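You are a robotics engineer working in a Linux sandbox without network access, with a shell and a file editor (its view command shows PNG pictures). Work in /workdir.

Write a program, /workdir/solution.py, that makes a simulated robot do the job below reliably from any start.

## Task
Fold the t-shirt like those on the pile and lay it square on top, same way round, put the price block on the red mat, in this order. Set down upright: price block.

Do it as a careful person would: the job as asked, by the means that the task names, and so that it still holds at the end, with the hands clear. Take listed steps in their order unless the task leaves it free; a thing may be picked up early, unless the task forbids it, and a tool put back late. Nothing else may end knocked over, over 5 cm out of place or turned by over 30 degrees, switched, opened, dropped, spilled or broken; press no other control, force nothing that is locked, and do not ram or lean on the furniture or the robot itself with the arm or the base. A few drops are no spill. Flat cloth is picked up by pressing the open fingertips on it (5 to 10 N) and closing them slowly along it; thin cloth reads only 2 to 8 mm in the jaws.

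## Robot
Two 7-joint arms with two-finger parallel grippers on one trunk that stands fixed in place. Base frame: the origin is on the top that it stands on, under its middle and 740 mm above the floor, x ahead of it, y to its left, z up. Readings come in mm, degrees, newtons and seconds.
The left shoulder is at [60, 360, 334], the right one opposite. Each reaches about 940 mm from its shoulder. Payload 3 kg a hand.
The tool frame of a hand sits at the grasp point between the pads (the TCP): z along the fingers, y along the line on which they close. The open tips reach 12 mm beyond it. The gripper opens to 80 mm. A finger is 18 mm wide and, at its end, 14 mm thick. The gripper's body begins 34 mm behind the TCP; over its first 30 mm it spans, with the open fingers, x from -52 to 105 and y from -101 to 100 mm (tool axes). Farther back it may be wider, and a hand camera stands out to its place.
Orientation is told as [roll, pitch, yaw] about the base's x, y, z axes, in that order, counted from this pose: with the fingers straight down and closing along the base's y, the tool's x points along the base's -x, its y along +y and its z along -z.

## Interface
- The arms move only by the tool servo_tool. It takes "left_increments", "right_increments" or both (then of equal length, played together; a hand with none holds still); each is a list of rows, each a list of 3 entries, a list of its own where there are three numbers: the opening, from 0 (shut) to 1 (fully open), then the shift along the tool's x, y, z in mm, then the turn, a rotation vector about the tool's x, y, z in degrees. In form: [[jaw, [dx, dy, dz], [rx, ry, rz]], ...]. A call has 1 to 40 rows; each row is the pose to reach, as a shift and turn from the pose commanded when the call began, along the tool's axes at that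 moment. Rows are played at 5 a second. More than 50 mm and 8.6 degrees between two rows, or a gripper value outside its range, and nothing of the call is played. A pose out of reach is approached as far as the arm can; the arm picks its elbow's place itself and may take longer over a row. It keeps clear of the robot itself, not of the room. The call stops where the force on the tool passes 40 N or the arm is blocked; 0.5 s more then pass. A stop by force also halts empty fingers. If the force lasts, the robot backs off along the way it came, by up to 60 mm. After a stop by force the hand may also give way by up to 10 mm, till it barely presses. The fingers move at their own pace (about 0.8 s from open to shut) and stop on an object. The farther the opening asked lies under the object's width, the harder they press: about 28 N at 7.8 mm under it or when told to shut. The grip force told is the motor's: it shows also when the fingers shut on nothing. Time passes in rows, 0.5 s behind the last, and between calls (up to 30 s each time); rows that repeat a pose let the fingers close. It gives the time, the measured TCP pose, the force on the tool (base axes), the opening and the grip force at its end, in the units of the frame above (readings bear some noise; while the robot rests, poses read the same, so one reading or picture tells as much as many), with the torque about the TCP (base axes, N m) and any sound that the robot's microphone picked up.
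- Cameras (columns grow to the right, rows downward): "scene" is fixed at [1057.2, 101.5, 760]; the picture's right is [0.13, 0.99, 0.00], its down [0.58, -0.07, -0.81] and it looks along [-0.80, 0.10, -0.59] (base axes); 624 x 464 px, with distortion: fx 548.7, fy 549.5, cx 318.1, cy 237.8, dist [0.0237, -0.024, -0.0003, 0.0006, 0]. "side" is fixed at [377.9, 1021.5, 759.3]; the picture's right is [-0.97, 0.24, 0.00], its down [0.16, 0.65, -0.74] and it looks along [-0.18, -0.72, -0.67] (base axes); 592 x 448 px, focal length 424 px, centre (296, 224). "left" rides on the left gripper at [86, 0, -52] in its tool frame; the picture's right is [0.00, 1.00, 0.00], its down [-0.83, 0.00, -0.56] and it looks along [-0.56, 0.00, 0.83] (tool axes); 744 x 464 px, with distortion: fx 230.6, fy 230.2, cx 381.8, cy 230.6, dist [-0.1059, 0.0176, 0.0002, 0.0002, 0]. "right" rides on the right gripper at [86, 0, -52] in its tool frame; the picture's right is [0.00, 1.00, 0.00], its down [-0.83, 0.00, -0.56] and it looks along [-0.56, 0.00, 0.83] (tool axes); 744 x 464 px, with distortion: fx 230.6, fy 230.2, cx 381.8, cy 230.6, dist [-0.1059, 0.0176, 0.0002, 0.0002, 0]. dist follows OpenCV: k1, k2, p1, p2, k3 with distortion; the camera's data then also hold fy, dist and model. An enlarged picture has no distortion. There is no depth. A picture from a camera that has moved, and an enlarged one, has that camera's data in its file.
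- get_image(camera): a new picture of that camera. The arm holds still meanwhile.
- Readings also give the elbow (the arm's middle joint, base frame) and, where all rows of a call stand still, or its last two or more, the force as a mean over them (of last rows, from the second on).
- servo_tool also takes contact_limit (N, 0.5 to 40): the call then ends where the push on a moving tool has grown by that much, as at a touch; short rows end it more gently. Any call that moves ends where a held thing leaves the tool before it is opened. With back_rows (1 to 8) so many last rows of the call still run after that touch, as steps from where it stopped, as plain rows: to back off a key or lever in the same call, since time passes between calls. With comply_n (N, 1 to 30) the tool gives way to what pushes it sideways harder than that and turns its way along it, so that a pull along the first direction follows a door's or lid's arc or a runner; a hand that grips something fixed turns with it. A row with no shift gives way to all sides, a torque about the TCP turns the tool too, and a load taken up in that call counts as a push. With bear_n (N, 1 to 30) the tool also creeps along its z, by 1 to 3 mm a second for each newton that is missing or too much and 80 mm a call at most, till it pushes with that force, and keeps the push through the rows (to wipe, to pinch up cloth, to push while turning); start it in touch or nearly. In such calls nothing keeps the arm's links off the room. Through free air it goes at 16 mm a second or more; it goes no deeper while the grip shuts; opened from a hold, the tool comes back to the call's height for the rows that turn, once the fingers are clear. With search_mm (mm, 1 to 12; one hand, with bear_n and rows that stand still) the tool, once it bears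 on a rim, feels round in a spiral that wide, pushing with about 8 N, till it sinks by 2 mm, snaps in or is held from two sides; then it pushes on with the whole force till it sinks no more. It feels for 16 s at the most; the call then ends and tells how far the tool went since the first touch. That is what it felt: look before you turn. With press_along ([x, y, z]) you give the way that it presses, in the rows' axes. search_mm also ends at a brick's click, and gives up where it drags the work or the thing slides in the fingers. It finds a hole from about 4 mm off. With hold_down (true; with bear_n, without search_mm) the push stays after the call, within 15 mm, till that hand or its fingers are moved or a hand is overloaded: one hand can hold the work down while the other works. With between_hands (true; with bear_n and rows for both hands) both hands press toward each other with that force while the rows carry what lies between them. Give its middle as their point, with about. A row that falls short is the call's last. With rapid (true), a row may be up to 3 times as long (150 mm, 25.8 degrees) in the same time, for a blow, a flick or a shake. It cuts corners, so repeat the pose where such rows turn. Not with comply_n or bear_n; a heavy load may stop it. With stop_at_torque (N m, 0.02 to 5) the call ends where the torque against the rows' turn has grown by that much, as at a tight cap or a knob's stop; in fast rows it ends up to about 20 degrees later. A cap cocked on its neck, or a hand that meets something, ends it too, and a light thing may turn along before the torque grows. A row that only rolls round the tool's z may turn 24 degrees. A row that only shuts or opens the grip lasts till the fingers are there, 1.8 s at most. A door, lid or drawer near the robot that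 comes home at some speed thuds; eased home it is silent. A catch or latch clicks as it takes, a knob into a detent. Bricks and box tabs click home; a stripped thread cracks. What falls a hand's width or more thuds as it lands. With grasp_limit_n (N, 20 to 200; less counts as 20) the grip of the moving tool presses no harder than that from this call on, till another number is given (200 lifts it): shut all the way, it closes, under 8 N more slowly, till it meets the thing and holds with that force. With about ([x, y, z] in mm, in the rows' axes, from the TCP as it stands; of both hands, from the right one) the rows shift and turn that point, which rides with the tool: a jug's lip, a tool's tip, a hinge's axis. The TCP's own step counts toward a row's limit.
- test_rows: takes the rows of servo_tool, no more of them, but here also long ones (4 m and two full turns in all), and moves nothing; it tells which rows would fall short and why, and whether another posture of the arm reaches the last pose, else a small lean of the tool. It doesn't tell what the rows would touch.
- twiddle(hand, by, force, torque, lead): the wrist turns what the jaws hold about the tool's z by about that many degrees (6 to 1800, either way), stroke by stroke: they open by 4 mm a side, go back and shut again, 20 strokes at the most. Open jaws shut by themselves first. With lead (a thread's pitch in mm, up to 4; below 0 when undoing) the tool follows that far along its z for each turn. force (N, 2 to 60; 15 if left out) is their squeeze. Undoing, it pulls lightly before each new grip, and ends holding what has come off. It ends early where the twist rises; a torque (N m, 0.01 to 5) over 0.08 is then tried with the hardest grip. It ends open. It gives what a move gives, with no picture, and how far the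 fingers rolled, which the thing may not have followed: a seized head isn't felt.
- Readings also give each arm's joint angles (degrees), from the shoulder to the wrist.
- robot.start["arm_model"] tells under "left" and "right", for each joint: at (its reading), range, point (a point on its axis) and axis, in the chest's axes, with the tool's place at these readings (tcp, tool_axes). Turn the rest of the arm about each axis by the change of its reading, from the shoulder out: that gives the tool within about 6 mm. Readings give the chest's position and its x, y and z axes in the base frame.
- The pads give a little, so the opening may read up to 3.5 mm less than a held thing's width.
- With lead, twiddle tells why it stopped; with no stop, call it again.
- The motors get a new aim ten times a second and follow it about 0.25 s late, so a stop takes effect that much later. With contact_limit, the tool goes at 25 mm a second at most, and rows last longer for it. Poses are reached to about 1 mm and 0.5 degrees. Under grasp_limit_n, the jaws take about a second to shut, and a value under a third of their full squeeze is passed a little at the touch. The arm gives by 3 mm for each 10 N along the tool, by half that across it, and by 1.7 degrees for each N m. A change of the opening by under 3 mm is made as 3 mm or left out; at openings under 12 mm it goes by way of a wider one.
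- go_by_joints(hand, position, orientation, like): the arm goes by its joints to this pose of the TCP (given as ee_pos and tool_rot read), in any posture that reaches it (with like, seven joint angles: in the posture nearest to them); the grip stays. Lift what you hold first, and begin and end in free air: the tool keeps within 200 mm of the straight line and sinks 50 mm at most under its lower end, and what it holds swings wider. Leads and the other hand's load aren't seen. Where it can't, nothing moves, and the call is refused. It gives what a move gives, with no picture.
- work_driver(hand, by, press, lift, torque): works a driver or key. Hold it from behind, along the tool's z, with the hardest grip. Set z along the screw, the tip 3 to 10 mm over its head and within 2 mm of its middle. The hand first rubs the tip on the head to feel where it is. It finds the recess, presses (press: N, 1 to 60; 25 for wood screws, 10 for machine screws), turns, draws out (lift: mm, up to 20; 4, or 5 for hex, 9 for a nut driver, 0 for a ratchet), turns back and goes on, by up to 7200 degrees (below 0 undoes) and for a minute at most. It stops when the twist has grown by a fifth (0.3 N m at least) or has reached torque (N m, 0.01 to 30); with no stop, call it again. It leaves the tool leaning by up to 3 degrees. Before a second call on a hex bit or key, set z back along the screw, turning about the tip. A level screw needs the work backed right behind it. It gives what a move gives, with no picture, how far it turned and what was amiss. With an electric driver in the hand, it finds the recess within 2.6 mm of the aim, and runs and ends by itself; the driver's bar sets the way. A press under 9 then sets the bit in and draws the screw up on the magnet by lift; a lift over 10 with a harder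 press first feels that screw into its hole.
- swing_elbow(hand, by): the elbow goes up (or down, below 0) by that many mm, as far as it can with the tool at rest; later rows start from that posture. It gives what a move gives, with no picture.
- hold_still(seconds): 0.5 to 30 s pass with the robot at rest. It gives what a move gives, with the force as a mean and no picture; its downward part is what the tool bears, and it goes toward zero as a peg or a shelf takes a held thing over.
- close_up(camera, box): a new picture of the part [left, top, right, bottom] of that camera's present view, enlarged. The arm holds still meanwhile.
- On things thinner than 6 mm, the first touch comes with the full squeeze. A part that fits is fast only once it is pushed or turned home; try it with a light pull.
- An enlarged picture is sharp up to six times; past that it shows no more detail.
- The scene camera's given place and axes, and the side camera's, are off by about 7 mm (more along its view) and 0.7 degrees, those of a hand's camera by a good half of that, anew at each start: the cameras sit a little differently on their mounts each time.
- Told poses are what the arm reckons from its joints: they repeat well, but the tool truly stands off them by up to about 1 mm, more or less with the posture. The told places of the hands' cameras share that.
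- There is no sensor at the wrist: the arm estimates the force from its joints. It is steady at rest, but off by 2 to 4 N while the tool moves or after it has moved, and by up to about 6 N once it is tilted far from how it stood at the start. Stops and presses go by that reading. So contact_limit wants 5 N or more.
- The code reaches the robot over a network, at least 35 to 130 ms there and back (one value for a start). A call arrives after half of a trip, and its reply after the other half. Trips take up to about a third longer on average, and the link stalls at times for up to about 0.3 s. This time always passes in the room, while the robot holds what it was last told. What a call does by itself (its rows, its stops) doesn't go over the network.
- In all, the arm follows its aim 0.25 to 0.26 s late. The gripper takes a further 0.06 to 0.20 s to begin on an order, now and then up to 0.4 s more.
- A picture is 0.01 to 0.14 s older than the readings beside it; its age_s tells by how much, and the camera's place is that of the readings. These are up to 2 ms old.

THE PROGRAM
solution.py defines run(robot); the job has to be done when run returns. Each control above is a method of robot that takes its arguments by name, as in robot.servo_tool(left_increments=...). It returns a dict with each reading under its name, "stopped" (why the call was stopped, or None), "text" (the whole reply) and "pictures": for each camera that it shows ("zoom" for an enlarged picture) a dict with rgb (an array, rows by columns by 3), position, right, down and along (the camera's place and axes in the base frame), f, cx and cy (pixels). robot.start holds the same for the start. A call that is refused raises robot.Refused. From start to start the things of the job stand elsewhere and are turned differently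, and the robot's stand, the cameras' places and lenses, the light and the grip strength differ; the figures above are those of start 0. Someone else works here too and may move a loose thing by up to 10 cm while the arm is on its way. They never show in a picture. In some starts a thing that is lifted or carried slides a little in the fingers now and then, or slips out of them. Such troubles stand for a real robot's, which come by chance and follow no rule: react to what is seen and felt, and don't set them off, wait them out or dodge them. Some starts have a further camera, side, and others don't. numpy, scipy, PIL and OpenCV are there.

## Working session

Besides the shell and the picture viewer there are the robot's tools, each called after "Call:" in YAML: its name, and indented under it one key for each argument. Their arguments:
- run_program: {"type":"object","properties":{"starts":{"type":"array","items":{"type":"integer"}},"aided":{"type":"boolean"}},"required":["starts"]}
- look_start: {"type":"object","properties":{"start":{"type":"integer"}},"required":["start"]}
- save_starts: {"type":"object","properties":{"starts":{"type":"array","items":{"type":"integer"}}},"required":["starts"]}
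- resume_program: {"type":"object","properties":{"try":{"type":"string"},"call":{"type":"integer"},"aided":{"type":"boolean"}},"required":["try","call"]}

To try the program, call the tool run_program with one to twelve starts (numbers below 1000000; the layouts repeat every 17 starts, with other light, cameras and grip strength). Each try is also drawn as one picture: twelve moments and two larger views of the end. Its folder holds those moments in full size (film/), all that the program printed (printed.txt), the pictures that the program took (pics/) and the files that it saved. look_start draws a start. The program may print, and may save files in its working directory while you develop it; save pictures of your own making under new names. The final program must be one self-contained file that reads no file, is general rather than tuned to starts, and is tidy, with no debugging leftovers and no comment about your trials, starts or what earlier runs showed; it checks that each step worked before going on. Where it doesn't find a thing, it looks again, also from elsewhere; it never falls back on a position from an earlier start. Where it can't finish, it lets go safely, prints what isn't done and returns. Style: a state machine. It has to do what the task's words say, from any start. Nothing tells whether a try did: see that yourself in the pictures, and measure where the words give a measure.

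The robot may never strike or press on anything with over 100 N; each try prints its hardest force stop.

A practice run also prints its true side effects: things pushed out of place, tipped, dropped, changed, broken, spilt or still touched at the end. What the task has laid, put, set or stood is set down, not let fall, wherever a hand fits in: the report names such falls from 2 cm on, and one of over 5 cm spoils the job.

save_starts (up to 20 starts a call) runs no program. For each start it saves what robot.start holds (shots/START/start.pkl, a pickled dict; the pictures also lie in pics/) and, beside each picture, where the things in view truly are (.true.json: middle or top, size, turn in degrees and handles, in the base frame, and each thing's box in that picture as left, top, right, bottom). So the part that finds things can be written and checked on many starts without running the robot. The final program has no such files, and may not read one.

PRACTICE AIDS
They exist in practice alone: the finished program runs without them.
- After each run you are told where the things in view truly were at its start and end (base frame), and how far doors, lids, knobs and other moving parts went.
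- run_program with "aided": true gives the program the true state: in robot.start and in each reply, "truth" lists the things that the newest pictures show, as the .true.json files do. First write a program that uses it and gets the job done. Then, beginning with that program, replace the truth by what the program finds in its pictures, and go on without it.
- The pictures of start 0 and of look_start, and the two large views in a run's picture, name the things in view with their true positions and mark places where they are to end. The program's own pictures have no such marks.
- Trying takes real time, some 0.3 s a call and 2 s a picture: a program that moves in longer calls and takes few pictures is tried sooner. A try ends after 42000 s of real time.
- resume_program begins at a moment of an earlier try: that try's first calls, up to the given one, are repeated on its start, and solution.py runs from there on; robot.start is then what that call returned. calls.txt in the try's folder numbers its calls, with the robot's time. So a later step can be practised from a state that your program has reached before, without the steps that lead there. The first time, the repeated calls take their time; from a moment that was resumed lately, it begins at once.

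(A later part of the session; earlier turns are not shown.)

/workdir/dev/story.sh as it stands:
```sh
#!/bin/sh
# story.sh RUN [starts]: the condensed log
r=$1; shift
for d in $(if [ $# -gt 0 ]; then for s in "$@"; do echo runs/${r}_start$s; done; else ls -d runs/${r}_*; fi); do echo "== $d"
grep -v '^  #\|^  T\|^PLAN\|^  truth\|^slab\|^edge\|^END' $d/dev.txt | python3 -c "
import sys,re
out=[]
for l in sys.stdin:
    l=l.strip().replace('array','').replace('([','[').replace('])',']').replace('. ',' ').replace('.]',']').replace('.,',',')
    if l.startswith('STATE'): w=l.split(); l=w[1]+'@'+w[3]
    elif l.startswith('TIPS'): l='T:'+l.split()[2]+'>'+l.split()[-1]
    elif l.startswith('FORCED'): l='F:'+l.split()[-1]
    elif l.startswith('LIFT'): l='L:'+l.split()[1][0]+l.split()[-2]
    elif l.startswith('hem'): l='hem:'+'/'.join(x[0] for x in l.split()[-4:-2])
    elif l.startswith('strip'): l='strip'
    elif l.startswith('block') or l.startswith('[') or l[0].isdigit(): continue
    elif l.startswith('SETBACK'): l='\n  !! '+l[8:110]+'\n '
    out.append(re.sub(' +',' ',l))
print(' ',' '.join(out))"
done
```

Call:
run_program:
  starts: [26,60,51,52,53,54,55,56,57,58,59,61]
  aided: true

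```text
start 26: the program ran to its end; ended at 155 s after 109 calls; force stops 0; side effects: shop tee price tipped; shop tee price on the floor; shop tee price was dropped, not set down; price block was let fall 64 cm into its place; picture: runs/036_start26/film.png
truly, at the start (base frame, mm): yellow t-shirt middle [315.0, -424.0, 26.0], its own corners (two of the hem, then the upper outer ends) [[299.0, -415.0, 1.0], [324.0, -477.0, 1.0], [340.0, -516.0, 5.0], [261.0, -341.0, 1.0]], the middle of its top edge [298.0, -538.0, 1.0], 24% lying open; price block middle [372.0, 234.0, 18.0], turned -26.0 degrees; red mat top [397.0, 115.0, 3.0], turned 90.0 degrees
truly, at the end (base frame, mm): yellow t-shirt middle [315.0, -424.0, 26.0], its own corners (two of the hem, then the upper outer ends) [[299.0, -415.0, 1.0], [324.0, -477.0, 1.0], [340.0, -516.0, 5.0], [261.0, -341.0, 1.0]], the middle of its top edge [298.0, -538.0, 1.0], 24% lying open; price block middle [439.0, 636.0, -726.0], turned 19.0 degrees; red mat top [397.0, 115.0, 3.0], turned 90.0 degrees

start 60: the program ran to its end; ended at 609 s after 295 calls; force stops 0; side effects: shop tee price on the floor; shop tee price was dropped, not set down; price block was let fall 72 cm into its place; picture: runs/036_start60/film.png
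truly, at the start (base frame, mm): yellow t-shirt middle [315.0, -424.0, 26.0], its own corners (two of the hem, then the upper outer ends) [[299.0, -415.0, 1.0], [324.0, -477.0, 1.0], [340.0, -516.0, 5.0], [261.0, -341.0, 1.0]], the middle of its top edge [298.0, -538.0, 1.0], 24% lying open; price block middle [372.0, 234.0, 18.0], turned -26.0 degrees; red mat top [397.0, 115.0, 3.0], turned 90.0 degrees
truly, at the end (base frame, mm): yellow t-shirt middle [214.0, 40.0, 78.0], its own corners (two of the hem, then the upper outer ends) [[149.0, 31.0, 84.0], [146.0, 93.0, 72.0], [149.0, 46.0, 87.0], [154.0, 85.0, 83.0]], the middle of its top edge [118.0, 64.0, 70.0], 25% lying open; price block middle [446.0, 624.0, -722.0], turned 3.0 degrees; red mat top [397.0, 115.0, 3.0], turned 90.0 degrees

start 51: the program ran to its end; ended at 475 s after 217 calls; force stops 0; side effects: none; picture: runs/036_start51/film.png
truly, at the start (base frame, mm): yellow t-shirt middle [233.0, -87.0, 26.0], its own corners (two of the hem, then the upper outer ends) [[215.0, -82.0, 1.0], [254.0, -136.0, 1.0], [279.0, -170.0, 5.0], [161.0, -20.0, 1.0]], the middle of its top edge [244.0, -201.0, 1.0], 24% lying open; price block middle [302.0, 684.0, 18.0], turned -17.0 degrees; red mat top [347.0, 515.0, 3.0], turned 90.0 degrees; folded yellow t-shirt middle [92.0, 570.0, 52.0], turned 102.0 degrees; folded yellow t-shirt middle [85.0, 571.0, 31.0], turned 104.0 degrees; folded yellow t-shirt middle [81.0, 563.0, 10.0], turned 101.0 degrees
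truly, at the end (base frame, mm): yellow t-shirt middle [90.0, 568.0, 77.0], its own corners (two of the hem, then the upper outer ends) [[39.0, 558.0, 74.0], [15.0, 590.0, 79.0], [22.0, 568.0, 75.0], [45.0, 560.0, 78.0]], the middle of its top edge [-7.0, 556.0, 64.0], 26% lying open; price block middle [349.0, 511.0, 21.0], turned -17.0 degrees; red mat top [347.0, 515.0, 3.0], turned 90.0 degrees; folded yellow t-shirt middle [92.0, 569.0, 52.0], turned 101.0 degrees; folded yellow t-shirt middle [84.0, 571.0, 31.0], turned 104.0 degrees; folded yellow t-shirt middle [80.0, 563.0, 10.0], turned 101.0 degrees

start 52: the program ran to its end; ended at 576 s after 309 calls; force stops 0; side effects: none; picture: runs/036_start52/film.png
truly, at the start (base frame, mm): yellow t-shirt middle [241.0, 34.0, 26.0], its own corners (two of the hem, then the upper outer ends) [[223.0, 40.0, 1.0], [257.0, -17.0, 1.0], [280.0, -53.0, 5.0], [174.0, 107.0, 1.0]], the middle of its top edge [242.0, -81.0, 1.0], 24% lying open; price block middle [311.0, 762.0, 18.0], turned -114.0 degrees; red mat top [347.0, 565.0, 3.0], turned 90.0 degrees; folded yellow t-shirt middle [192.0, 558.0, 52.0], turned 96.0 degrees; folded yellow t-shirt middle [185.0, 559.0, 31.0], turned 97.0 degrees; folded yellow t-shirt middle [180.0, 554.0, 10.0], turned 94.0 degrees
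truly, at the end (base frame, mm): yellow t-shirt middle [289.0, -2.0, 3.0], its own corners (two of the hem, then the upper outer ends) [[71.0, 154.0, 2.0], [70.0, -144.0, 11.0], [397.0, -233.0, 8.0], [427.0, 167.0, 10.0]], the middle of its top edge [456.0, -8.0, -54.0], 84% lying open; price block middle [311.0, 762.0, 18.0], turned -114.0 degrees; red mat top [347.0, 565.0, 3.0], turned 90.0 degrees

start 53: the program ran to its end; ended at 471 s after 229 calls; force stops 0; side effects: none; picture: runs/036_start53/film.png
truly, at the start (base frame, mm): yellow t-shirt middle [146.0, 8.0, 26.0], its own corners (two of the hem, then the upper outer ends) [[132.0, 21.0, 1.0], [140.0, -46.0, 1.0], [146.0, -87.0, 5.0], [115.0, 102.0, 1.0]], the middle of its top edge [100.0, -98.0, 1.0], 24% lying open; price block middle [277.0, 688.0, 18.0], turned -33.0 degrees; red mat top [347.0, 565.0, 3.0], turned 90.0 degrees; folded yellow t-shirt middle [64.0, 597.0, 52.0], turned 91.0 degrees; folded yellow t-shirt middle [58.0, 603.0, 31.0], turned 92.0 degrees; folded yellow t-shirt middle [55.0, 599.0, 10.0], turned 89.0 degrees
truly, at the end (base frame, mm): yellow t-shirt middle [277.0, 12.0, 4.0], its own corners (two of the hem, then the upper outer ends) [[70.0, -163.0, 2.0], [84.0, 143.0, 2.0], [400.0, 200.0, 9.0], [419.0, -181.0, 5.0]], the middle of its top edge [451.0, 19.0, -22.0], 85% lying open; price block middle [277.0, 688.0, 18.0], turned -33.0 degrees; red mat top [347.0, 565.0, 3.0], turned 90.0 degrees

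start 54: the program ran to its end; ended at 437 s after 242 calls; force stops 0; side effects: none; picture: runs/036_start54/film.png
truly, at the start (base frame, mm): yellow t-shirt middle [176.0, -32.0, 26.0], its own corners (two of the hem, then the upper outer ends) [[159.0, -24.0, 1.0], [189.0, -83.0, 1.0], [208.0, -121.0, 5.0], [114.0, 46.0, 1.0]], the middle of its top edge [169.0, -146.0, 1.0], 24% lying open; price block middle [372.0, 685.0, 18.0], turned 116.0 degrees; red mat top [347.0, 565.0, 3.0], turned 90.0 degrees; folded yellow t-shirt middle [167.0, 654.0, 52.0], turned 109.0 degrees; folded yellow t-shirt middle [161.0, 660.0, 31.0], turned 110.0 degrees
truly, at the end (base frame, mm): yellow t-shirt middle [364.0, 59.0, 18.0], its own corners (two of the hem, then the upper outer ends) [[351.0, -183.0, 2.0], [303.0, -84.0, 2.0], [339.0, 252.0, 1.0], [323.0, 181.0, 11.0]], the middle of its top edge [366.0, 217.0, 4.0], 28% lying open; price block middle [372.0, 685.0, 18.0], turned 116.0 degrees; red mat top [347.0, 565.0, 3.0], turned 90.0 degrees

start 55: the program ran to its end; ended at 416 s after 187 calls; force stops 0; side effects: none; picture: runs/036_start55/film.png
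truly, at the start (base frame, mm): yellow t-shirt middle [179.0, -6.0, 26.0], its own corners (two of the hem, then the upper outer ends) [[160.0, -4.0, 1.0], [207.0, -52.0, 1.0], [237.0, -81.0, 5.0], [97.0, 49.0, 1.0]], the middle of its top edge [207.0, -118.0, 1.0], 24% lying open; price block middle [309.0, 718.0, 18.0], turned -155.0 degrees; red mat top [347.0, 515.0, 3.0], turned 90.0 degrees; folded yellow t-shirt middle [109.0, 561.0, 52.0], turned 71.0 degrees
truly, at the end (base frame, mm): yellow t-shirt middle [116.0, 563.0, 77.0], its own corners (two of the hem, then the upper outer ends) [[34.0, 558.0, 75.0], [47.0, 638.0, 71.0], [88.0, 618.0, 82.0], [70.0, 586.0, 79.0]], the middle of its top edge [24.0, 594.0, 69.0], 26% lying open; price block middle [344.0, 515.0, 21.0], turned 177.0 degrees; red mat top [347.0, 515.0, 3.0], turned 90.0 degrees; folded yellow t-shirt middle [110.0, 562.0, 52.0], turned 72.0 degrees; folded yellow t-shirt middle [107.0, 571.0, 31.0], turned 73.0 degrees; folded yellow t-shirt middle [101.0, 565.0, 10.0], turned 70.0 degrees

start 56: the program ran to its end; ended at 418 s after 187 calls; force stops 1, the hardest at 47 N; side effects: none; picture: runs/036_start56/film.png
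truly, at the start (base frame, mm): yellow t-shirt middle [248.0, -52.0, 26.0], its own corners (two of the hem, then the upper outer ends) [[229.0, -50.0, 1.0], [277.0, -96.0, 1.0], [308.0, -125.0, 5.0], [164.0, 1.0, 1.0]], the middle of its top edge [280.0, -162.0, 1.0], 24% lying open; price block middle [399.0, 756.0, 18.0], turned -127.0 degrees; red mat top [397.0, 565.0, 3.0], turned 90.0 degrees; folded yellow t-shirt middle [177.0, 574.0, 52.0], turned 108.0 degrees; folded yellow t-shirt middle [170.0, 579.0, 31.0], turned 109.0 degrees; folded yellow t-shirt middle [167.0, 570.0, 10.0], turned 106.0 degrees
truly, at the end (base frame, mm): yellow t-shirt middle [183.0, 573.0, 77.0], its own corners (two of the hem, then the upper outer ends) [[128.0, 542.0, 76.0], [111.0, 577.0, 75.0], [98.0, 573.0, 64.0], [145.0, 519.0, 79.0]], the middle of its top edge [83.0, 524.0, 72.0], 26% lying open; price block middle [395.0, 563.0, 21.0], turned -157.0 degrees; red mat top [397.0, 565.0, 3.0], turned 90.0 degrees; folded yellow t-shirt middle [177.0, 573.0, 52.0], turned 108.0 degrees; folded yellow t-shirt middle [164.0, 578.0, 31.0], turned 109.0 degrees; folded yellow t-shirt middle [161.0, 568.0, 10.0], turned 106.0 degrees

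start 57: the program ran to its end; ended at 529 s after 317 calls; force stops 2, the hardest at 60 N; side effects: none; picture: runs/036_start57/film.png
truly, at the start (base frame, mm): yellow t-shirt middle [213.0, 25.0, 26.0], its own corners (two of the hem, then the upper outer ends) [[198.0, 37.0, 1.0], [214.0, -28.0, 1.0], [225.0, -69.0, 5.0], [170.0, 115.0, 1.0]], the middle of its top edge [180.0, -85.0, 1.0], 24% lying open; price block middle [398.0, 606.0, 18.0], turned 98.0 degrees; red mat top [347.0, 565.0, 3.0], turned 90.0 degrees; folded yellow t-shirt middle [130.0, 586.0, 52.0], turned 83.0 degrees; folded yellow t-shirt middle [128.0, 598.0, 31.0], turned 84.0 degrees; folded yellow t-shirt middle [122.0, 595.0, 10.0], turned 82.0 degrees
truly, at the end (base frame, mm): yellow t-shirt middle [365.0, 34.0, 14.0], its own corners (two of the hem, then the upper outer ends) [[395.0, -197.0, 2.0], [287.0, -9.0, 9.0], [402.0, 236.0, 1.0], [254.0, -49.0, 2.0]], the middle of its top edge [375.0, 177.0, 2.0], 34% lying open; price block middle [398.0, 606.0, 18.0], turned 98.0 degrees; red mat top [347.0, 565.0, 3.0], turned 90.0 degrees

start 58: the program ran to its end; ended at 422 s after 189 calls; force stops 0; side effects: none; picture: runs/036_start58/film.png
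truly, at the start (base frame, mm): yellow t-shirt middle [258.0, -45.0, 26.0], its own corners (two of the hem, then the upper outer ends) [[239.0, -45.0, 1.0], [290.0, -88.0, 1.0], [322.0, -115.0, 5.0], [171.0, 3.0, 1.0]], the middle of its top edge [296.0, -154.0, 1.0], 24% lying open; price block middle [326.0, 578.0, 18.0], turned 95.0 degrees; red mat top [397.0, 515.0, 3.0], turned 90.0 degrees; folded yellow t-shirt middle [136.0, 565.0, 52.0], turned 68.0 degrees; folded yellow t-shirt middle [137.0, 572.0, 31.0], turned 69.0 degrees
truly, at the end (base frame, mm): yellow t-shirt middle [133.0, 565.0, 78.0], its own corners (two of the hem, then the upper outer ends) [[80.0, 591.0, 77.0], [76.0, 634.0, 70.0], [96.0, 639.0, 79.0], [76.0, 565.0, 79.0]], the middle of its top edge [44.0, 596.0, 64.0], 26% lying open; price block middle [395.0, 515.0, 21.0], turned 96.0 degrees; red mat top [397.0, 515.0, 3.0], turned 90.0 degrees; folded yellow t-shirt middle [138.0, 565.0, 52.0], turned 71.0 degrees; folded yellow t-shirt middle [136.0, 572.0, 31.0], turned 69.0 degrees; folded yellow t-shirt middle [129.0, 567.0, 10.0], turned 66.0 degrees

start 59: the program ran to its end; ended at 460 s after 204 calls; force stops 1, the hardest at 48 N; side effects: none; picture: runs/036_start59/film.png
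truly, at the start (base frame, mm): yellow t-shirt middle [254.0, -52.0, 26.0], its own corners (two of the hem, then the upper outer ends) [[236.0, -47.0, 1.0], [276.0, -101.0, 1.0], [302.0, -134.0, 5.0], [180.0, 14.0, 1.0]], the middle of its top edge [268.0, -166.0, 1.0], 24% lying open; price block middle [396.0, 600.0, 18.0], turned 73.0 degrees; red mat top [397.0, 465.0, 3.0], turned 90.0 degrees; folded yellow t-shirt middle [212.0, 546.0, 52.0], turned 87.0 degrees; folded yellow t-shirt middle [208.0, 555.0, 31.0], turned 88.0 degrees; folded yellow t-shirt middle [203.0, 551.0, 10.0], turned 85.0 degrees
truly, at the end (base frame, mm): yellow t-shirt middle [219.0, 544.0, 76.0], its own corners (two of the hem, then the upper outer ends) [[162.0, 523.0, 72.0], [149.0, 610.0, 71.0], [169.0, 533.0, 77.0], [158.0, 567.0, 78.0]], the middle of its top edge [105.0, 550.0, 64.0], 27% lying open; price block middle [397.0, 465.0, 21.0], turned -16.0 degrees; red mat top [397.0, 465.0, 3.0], turned 90.0 degrees; folded yellow t-shirt middle [212.0, 548.0, 52.0], turned 88.0 degrees; folded yellow t-shirt middle [207.0, 554.0, 31.0], turned 88.0 degrees; folded yellow t-shirt middle [202.0, 551.0, 10.0], turned 86.0 degrees

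start 61: the program ran to its end; ended at 446 s after 201 calls; force stops 0; side effects: none; picture: runs/036_start61/film.png
truly, at the start (base frame, mm): yellow t-shirt middle [217.0, -90.0, 26.0], its own corners (two of the hem, then the upper outer ends) [[200.0, -82.0, 1.0], [228.0, -143.0, 1.0], [246.0, -181.0, 5.0], [159.0, -10.0, 1.0]], the middle of its top edge [206.0, -205.0, 1.0], 24% lying open; price block middle [381.0, 722.0, 18.0], turned 26.0 degrees; red mat top [397.0, 565.0, 3.0], turned 90.0 degrees
truly, at the end (base frame, mm): yellow t-shirt middle [103.0, 610.0, 78.0], its own corners (two of the hem, then the upper outer ends) [[45.0, 560.0, 70.0], [36.0, 641.0, 71.0], [17.0, 635.0, 71.0], [59.0, 595.0, 82.0]], the middle of its top edge [13.0, 575.0, 66.0], 27% lying open; price block middle [397.0, 564.0, 21.0], turned -2.0 degrees; red mat top [397.0, 565.0, 3.0], turned 90.0 degrees; folded yellow t-shirt middle [105.0, 610.0, 52.0], turned 103.0 degrees; folded yellow t-shirt middle [97.0, 612.0, 31.0], turned 104.0 degrees; folded yellow t-shirt middle [93.0, 603.0, 10.0], turned 102.0 degrees
```

```bash
cd /workdir; sed -i "s/elif l.startswith('strip'): l='strip'/elif l.startswith('strip'): l='strip'\n    elif l.startswith('overhang'): l='oh:'+l.split()[-1]\n    elif l.startswith('packet'): l='P:'+'x'.join(l.split(']')[1].split()[1:3])+' F'+l.split()[-1]/" dev/story.sh; ./dev/story.sh 036 | cut -c1-700
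```

```text
== runs/036_start26
  survey@0 clear_front@26 clear_front@40 
 !! clear_front the price block was not found
  clear_front@63 
 !! clear_front the price block was not found
  clear_front@85 
 !! clear_front the price block was not found
  UNDONE ['fold the t-shirt', 'lay it square on the pile', 'put the price block on the red mat']
== runs/036_start51
  survey@0 lift_heap@20 L:rsleeve3(41) take_tip@30 T:sleeve3(24)>sleeve2(13) T:sleeve3(25)>sleeve2(19) spread_hem@44 lay_flat@48 hem:T/F measure_shirt@61 flat [52 11] 0.3 317.0 321.0 414.0 sleeves 214.0 219.0 fold_left_side@65 fold_right_side@74 fold_in_half@84 strip oh:28.0 check_packet@99 P:242.3x170.9 F112.2 clear_front@103 
 !! clear_front the fingers shut on nothing
  clear_front@118 clear_front@133 slide_tray_out@140 slide_tray_out@145 fetch_tray@148 check_packet@156 P:244.2x171.4 F113.1 load_tray@158 on tray [-39 -5] return_tray@173 push_tray_home@180 square_shirt@182 offset [-53 -1] square_shirt@193 offset [13 0] put_block@198 put_block@210 UNDONE []
== runs/036_start52
  survey@0 lift_heap@20 L:rsleeve3(35) take_tip@30 T:sleeve3(20)>sleeve2(19) T:sleeve3(22)>sleeve2(8) spread_hem@44 lay_flat@48 hem:T/F measure_shirt@61 flat [ 56 -12] 4.2 287.0 294.0 412.2 sleeves 184.0 199.0 fold_left_side@65 fold_right_side@74 fold_in_half@85 strip oh:37.5 check_packet@100 P:248.7x193.8 F127.9 
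 !! check_packet the shirt is not folded neatly
  start_over@106 L:rhem0(73) take_tip@116 T:sleeve3(180)>hem1(16) T:sleeve3(184)>hem1(30) spread_hem@130 take_tip@135 T:hem1(21)>sleeve3(107) take_tip@150 T:hem1(21)>sleeve3(110) take_tip@166 T:hem1(21)>sleeve3(109) take_tip@181 T:hem1(22)>sleeve3(110) take_tip@196 
 !! take_tip no tip of the hanging shirt could be taken
  start_over@202 L:lhem0(51) take_tip@213 T:hem0(37)>sleeve2(29) take_tip@228 T:hem0(37)>sleeve2(26) spread_hem@243 take_tip@248 T:sleeve2(16)>hem0(10) T:sleeve2(15)>sleeve3(44) spread_hem@268 lay_flat@272 hem:F/T spread_hem@284 lay_flat@288 hem:T/F measure_shirt@301 flat [71 4] -1.7 297.0 309.0 385.7 
 !! measure_shirt the shirt lies with its print up
  UNDONE ['fold the t-shirt', 'lay it square on the pile', 'put the price block on the red mat']
== runs/036_start53
  survey@0 lift_heap@20 L:rsleeve3(37) take_tip@30 T:sleeve3(22)>sleeve2(11) T:sleeve3(24)>sleeve2(15) spread_hem@44 lay_flat@48 hem:T/F measure_shirt@61 flat [64 -1] 0.1 299.0 305.0 402.0 sleeves 210.0 215.0 fold_left_side@65 fold_right_side@74 fold_in_half@85 strip oh:30.0 check_packet@100 P:227.3x173.7 F102.1 
 !! check_packet FORCED
  start_over@106 L:rhem0(64) take_tip@116 T:sleeve3(93)>hem1(20) spread_hem@124 take_tip@129 T:hem1(17)>sleeve3(7) T:hem1(16)>sleeve3(15) take_tip@150 T:hem1(16)>sleeve3(20) spread_hem@165 take_tip@170 T:sleeve3(29)>hem1(7) T:sleeve3(29)>hem1(17) spread_hem@190 lay_flat@194 hem:F/T spread_hem@206 lay_flat@210 hem:T/F measure_shirt@223 flat [68 6] 2.5 313.0 317.0 400.1 sleeves 210.0 209.0 fold_left_side@227 UNDONE ['lay it square on the pile', 'put the price block on the red mat']
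== runs/036_start54
  survey@0 lift_heap@20 L:rsleeve3(35) take_tip@30 T:sleeve3(13)>sleeve2(9) T:sleeve3(13)>sleeve2(11) spread_hem@44 lay_flat@48 hem:T/F measure_shirt@61 flat [72 9] -1.5 305.0 310.0 389.3 sleeves 223.0 188.0 fold_left_side@65 fold_right_side@74 fold_in_half@85 
 !! fold_in_half FORCED
  start_over@89 L:rsleeve2(55) take_tip@101 T:sleeve2(26)>hem1(72) take_tip@110 T:sleeve2(27)>hem1(71) take_tip@120 T:sleeve2(26)>hem1(70) take_tip@129 T:sleeve2(27)>hem1(69) take_tip@138 
 !! take_tip no tip of the hanging shirt could be taken
  start_over@144 L:lsleeve3(11) take_tip@156 T:sleeve3(24)>hem0(94) spread_hem@165 take_tip@170 T:hem0(66)>sleeve3(144) take_tip@185 T:hem0(67)>sleeve3(146) take_tip@201 T:hem0(66)>sleeve3(144) take_tip@216 T:hem0(67)>sleeve3(142) spread_hem@230 lay_flat@234 hem:F/F 
 !! lay_flat the hem does not lie free
  UNDONE ['fold the t-shirt', 'lay it square on the pile', 'put the price block on the red mat']
== runs/036_start55
  survey@0 lift_heap@20 L:rsleeve3(34) take_tip@30 T:sleeve3(15)>sleeve2(13) T:sleeve3(17)>sleeve2(20) spread_hem@44 lay_flat@48 hem:T/F measure_shirt@61 flat [62 -2] 0.8 301.0 305.0 401.6 sleeves 191.0 208.0 fold_left_side@65 fold_right_side@74 fold_in_half@85 strip oh:41.0 check_packet@100 P:210.9x168.7 F92.7 clear_front@104 slide_tray_out@110 slide_tray_out@115 fetch_tray@118 check_packet@126 P:211.8x169.1 F93.2 load_tray@128 on tray [-48 5] return_tray@143 push_tray_home@150 square_shirt@152 offset [-53 4] square_shirt@163 offset [4 3] put_block@168 put_block@180 UNDONE []
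== runs/036_start56
  survey@0 lift_heap@20 L:rsleeve3(36) take_tip@30 T:sleeve3(21)>sleeve2(20) T:sleeve3(23)>sleeve2(17) spread_hem@44 lay_flat@48 hem:T/F measure_shirt@62 flat [120 10] 1.2 307.0 313.0 390.7 sleeves 207.0 232.0 fold_left_side@66 fold_right_side@75 fold_in_half@85 strip oh:40.0 check_packet@100 P:208.0x164.3 F106.5 clear_front@104 slide_tray_out@110 slide_tray_out@115 fetch_tray@118 check_packet@126 P:207.9x162.9 F106.5 load_tray@128 on tray [-44 -0] return_tray@143 push_tray_home@150 square_shirt@152 offset [-48 -2] square_shirt@163 offset [11 -4] put_block@168 put_block@180 UNDONE []
== runs/036_start57
  survey@0 lift_heap@20 L:rsleeve3(30) take_tip@30 T:sleeve3(17)>sleeve2(10) T:sleeve3(18)>sleeve2(10) spread_hem@44 lay_flat@48 hem:T/F measure_shirt@61 flat [82 12] 0.1 287.0 303.0 378.2 sleeves 191.0 216.0 fold_left_side@65 
 !! fold_left_side FORCED
  start_over@67 L:rsleeve3(13) take_tip@77 T:sleeve3(22)>hem1(3) T:sleeve3(22)>hem1(25) take_tip@98 T:sleeve3(23)>hem1(16) spread_hem@113 take_tip@118 T:hem1(17)>sleeve3(50) take_tip@133 T:hem1(17)>sleeve3(50) take_tip@149 T:hem1(18)>sleeve3(50) take_tip@164 T:hem1(17)>sleeve3(49) spread_hem@178 take_tip@183 T:sleeve3(17)>hem1(1) T:sleeve3(17)>hem1(7) spread_hem@203 lay_flat@207 hem:F/T spread_hem@219 lay_flat@223 hem:T/F measure_shirt@236 flat [84 2] -0.6 305.0 313.0 367.9 sleeves 195.0 196.0 lay_flat@240 hem:T/F 
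 !! lay_flat stopped in row 1 (left hand): the force on the tool passed its limit at 49 N (the readings ar
  start_over@254 L:lsleeve2(35) take_tip@265 T:sleeve2(19)>hem0(9) T:sleeve2(20)>hem0(15) spread_hem@286 take_tip@291 T:hem0(20)>sleeve2(34) spread_hem@305 lay_flat@309 hem:F/F 
 !! lay_flat the hem does not lie free
  UNDONE ['fold the t-shirt', 'lay it square on the pile', 'put the price block on the red mat']
== runs/036_start58
  survey@0 lift_heap@22 L:rsleeve3(35) take_tip@32 T:sleeve3(20)>sleeve2(21) T:sleeve3(21)>sleeve2(31) spread_hem@46 lay_flat@50 hem:T/F measure_shirt@64 flat [125 2] 2.2 305.0 308.0 391.3 sleeves 198.0 225.0 fold_left_side@68 fold_right_side@77 fold_in_half@87 strip oh:42.5 check_packet@102 P:213.7x162.5 F112.1 clear_front@106 slide_tray_out@112 slide_tray_out@117 fetch_tray@120 check_packet@128 P:213.8x162.9 F111.8 load_tray@130 on tray [-41 -6] return_tray@145 push_tray_home@152 square_shirt@154 offset [-42 -10] square_shirt@165 offset [10 -8] put_block@170 put_block@182 UNDONE []
== runs/036_start59
  survey@0 lift_heap@22 L:rsleeve3(33) take_tip@32 T:sleeve3(19)>sleeve2(19) T:sleeve3(21)>sleeve2(27) spread_hem@46 lay_flat@50 hem:T/F measure_shirt@64 flat [117 -1] 0.6 307.0 309.0 390.6 sleeves 225.0 228.0 fold_left_side@68 fold_right_side@77 fold_in_half@87 strip oh:44.0 check_packet@102 P:235.3x164.7 F106.7 clear_front@106 clear_front@120 slide_tray_out@127 slide_tray_out@132 fetch_tray@135 check_packet@143 P:234.9x163.4 F106.3 load_tray@145 on tray [-41 2] return_tray@160 push_tray_home@167 square_shirt@169 offset [-41 3] square_shirt@180 offset [8 2] put_block@185 put_block@197 UNDONE []
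== runs/036_start60
  survey@0 clear_front@26 clear_front@40 slide_tray_out@51 slide_tray_out@56 fetch_tray@59 lift_heap@68 L:rsleeve3(39) shove_pile_aside@80 shove_pile_aside@88 take_tip@92 T:sleeve3(13)>sleeve2(16) T:sleeve3(17)>sleeve2(18) spread_hem@106 lay_flat@110 hem:T/F measure_shirt@123 flat [125 7] -3.4 299.0 304.0 389.6 sleeves 212.0 233.0 fold_left_side@127 fold_right_side@136 fold_in_half@146 strip oh:35.0 check_packet@163 P:223.4x164.1 F106.5 fetch_tray@167 check_packet@176 P:222.8x164.8 F105.9 load_tray@178 on tray [-41 -0] shove_pile_home@193 shove_pile_home@202 return_tray@205 push_tray_home@212 square_shirt@214 offset [-50 3] square_shirt@225 offset [7 2] put_block@230 
 !! put_block the price block is no longer where it was seen
  put_block@243 
 !! put_block the price block is no longer where it was seen
  put_block@256 
 !! put_block the fingers shut on nothing
  put_block@274 
 !! put_block the fingers shut on nothing
  UNDONE ['put the price block on the red mat']
== runs/036_start61
  survey@0 lift_heap@20 L:rsleeve3(34) take_tip@30 T:sleeve3(18)>sleeve2(11) T:sleeve3(23)>sleeve2(16) spread_hem@44 lay_flat@48 hem:T/F measure_shirt@61 flat [129 -3] 0.4 293.0 301.0 379.7 sleeves 192.0 219.0 fold_left_side@65 fold_right_side@74 fold_in_half@84 strip oh:40.0 check_packet@99 P:225.7x186.4 F110.4 clear_front@103 clear_front@117 slide_tray_out@124 slide_tray_out@129 fetch_tray@132 check_packet@140 P:224.4x186.6 F110.2 load_tray@142 on tray [-45 1] return_tray@157 push_tray_home@164 square_shirt@166 offset [-52 2] square_shirt@177 offset [6 4] put_block@182 put_block@194 UNDONE []
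```

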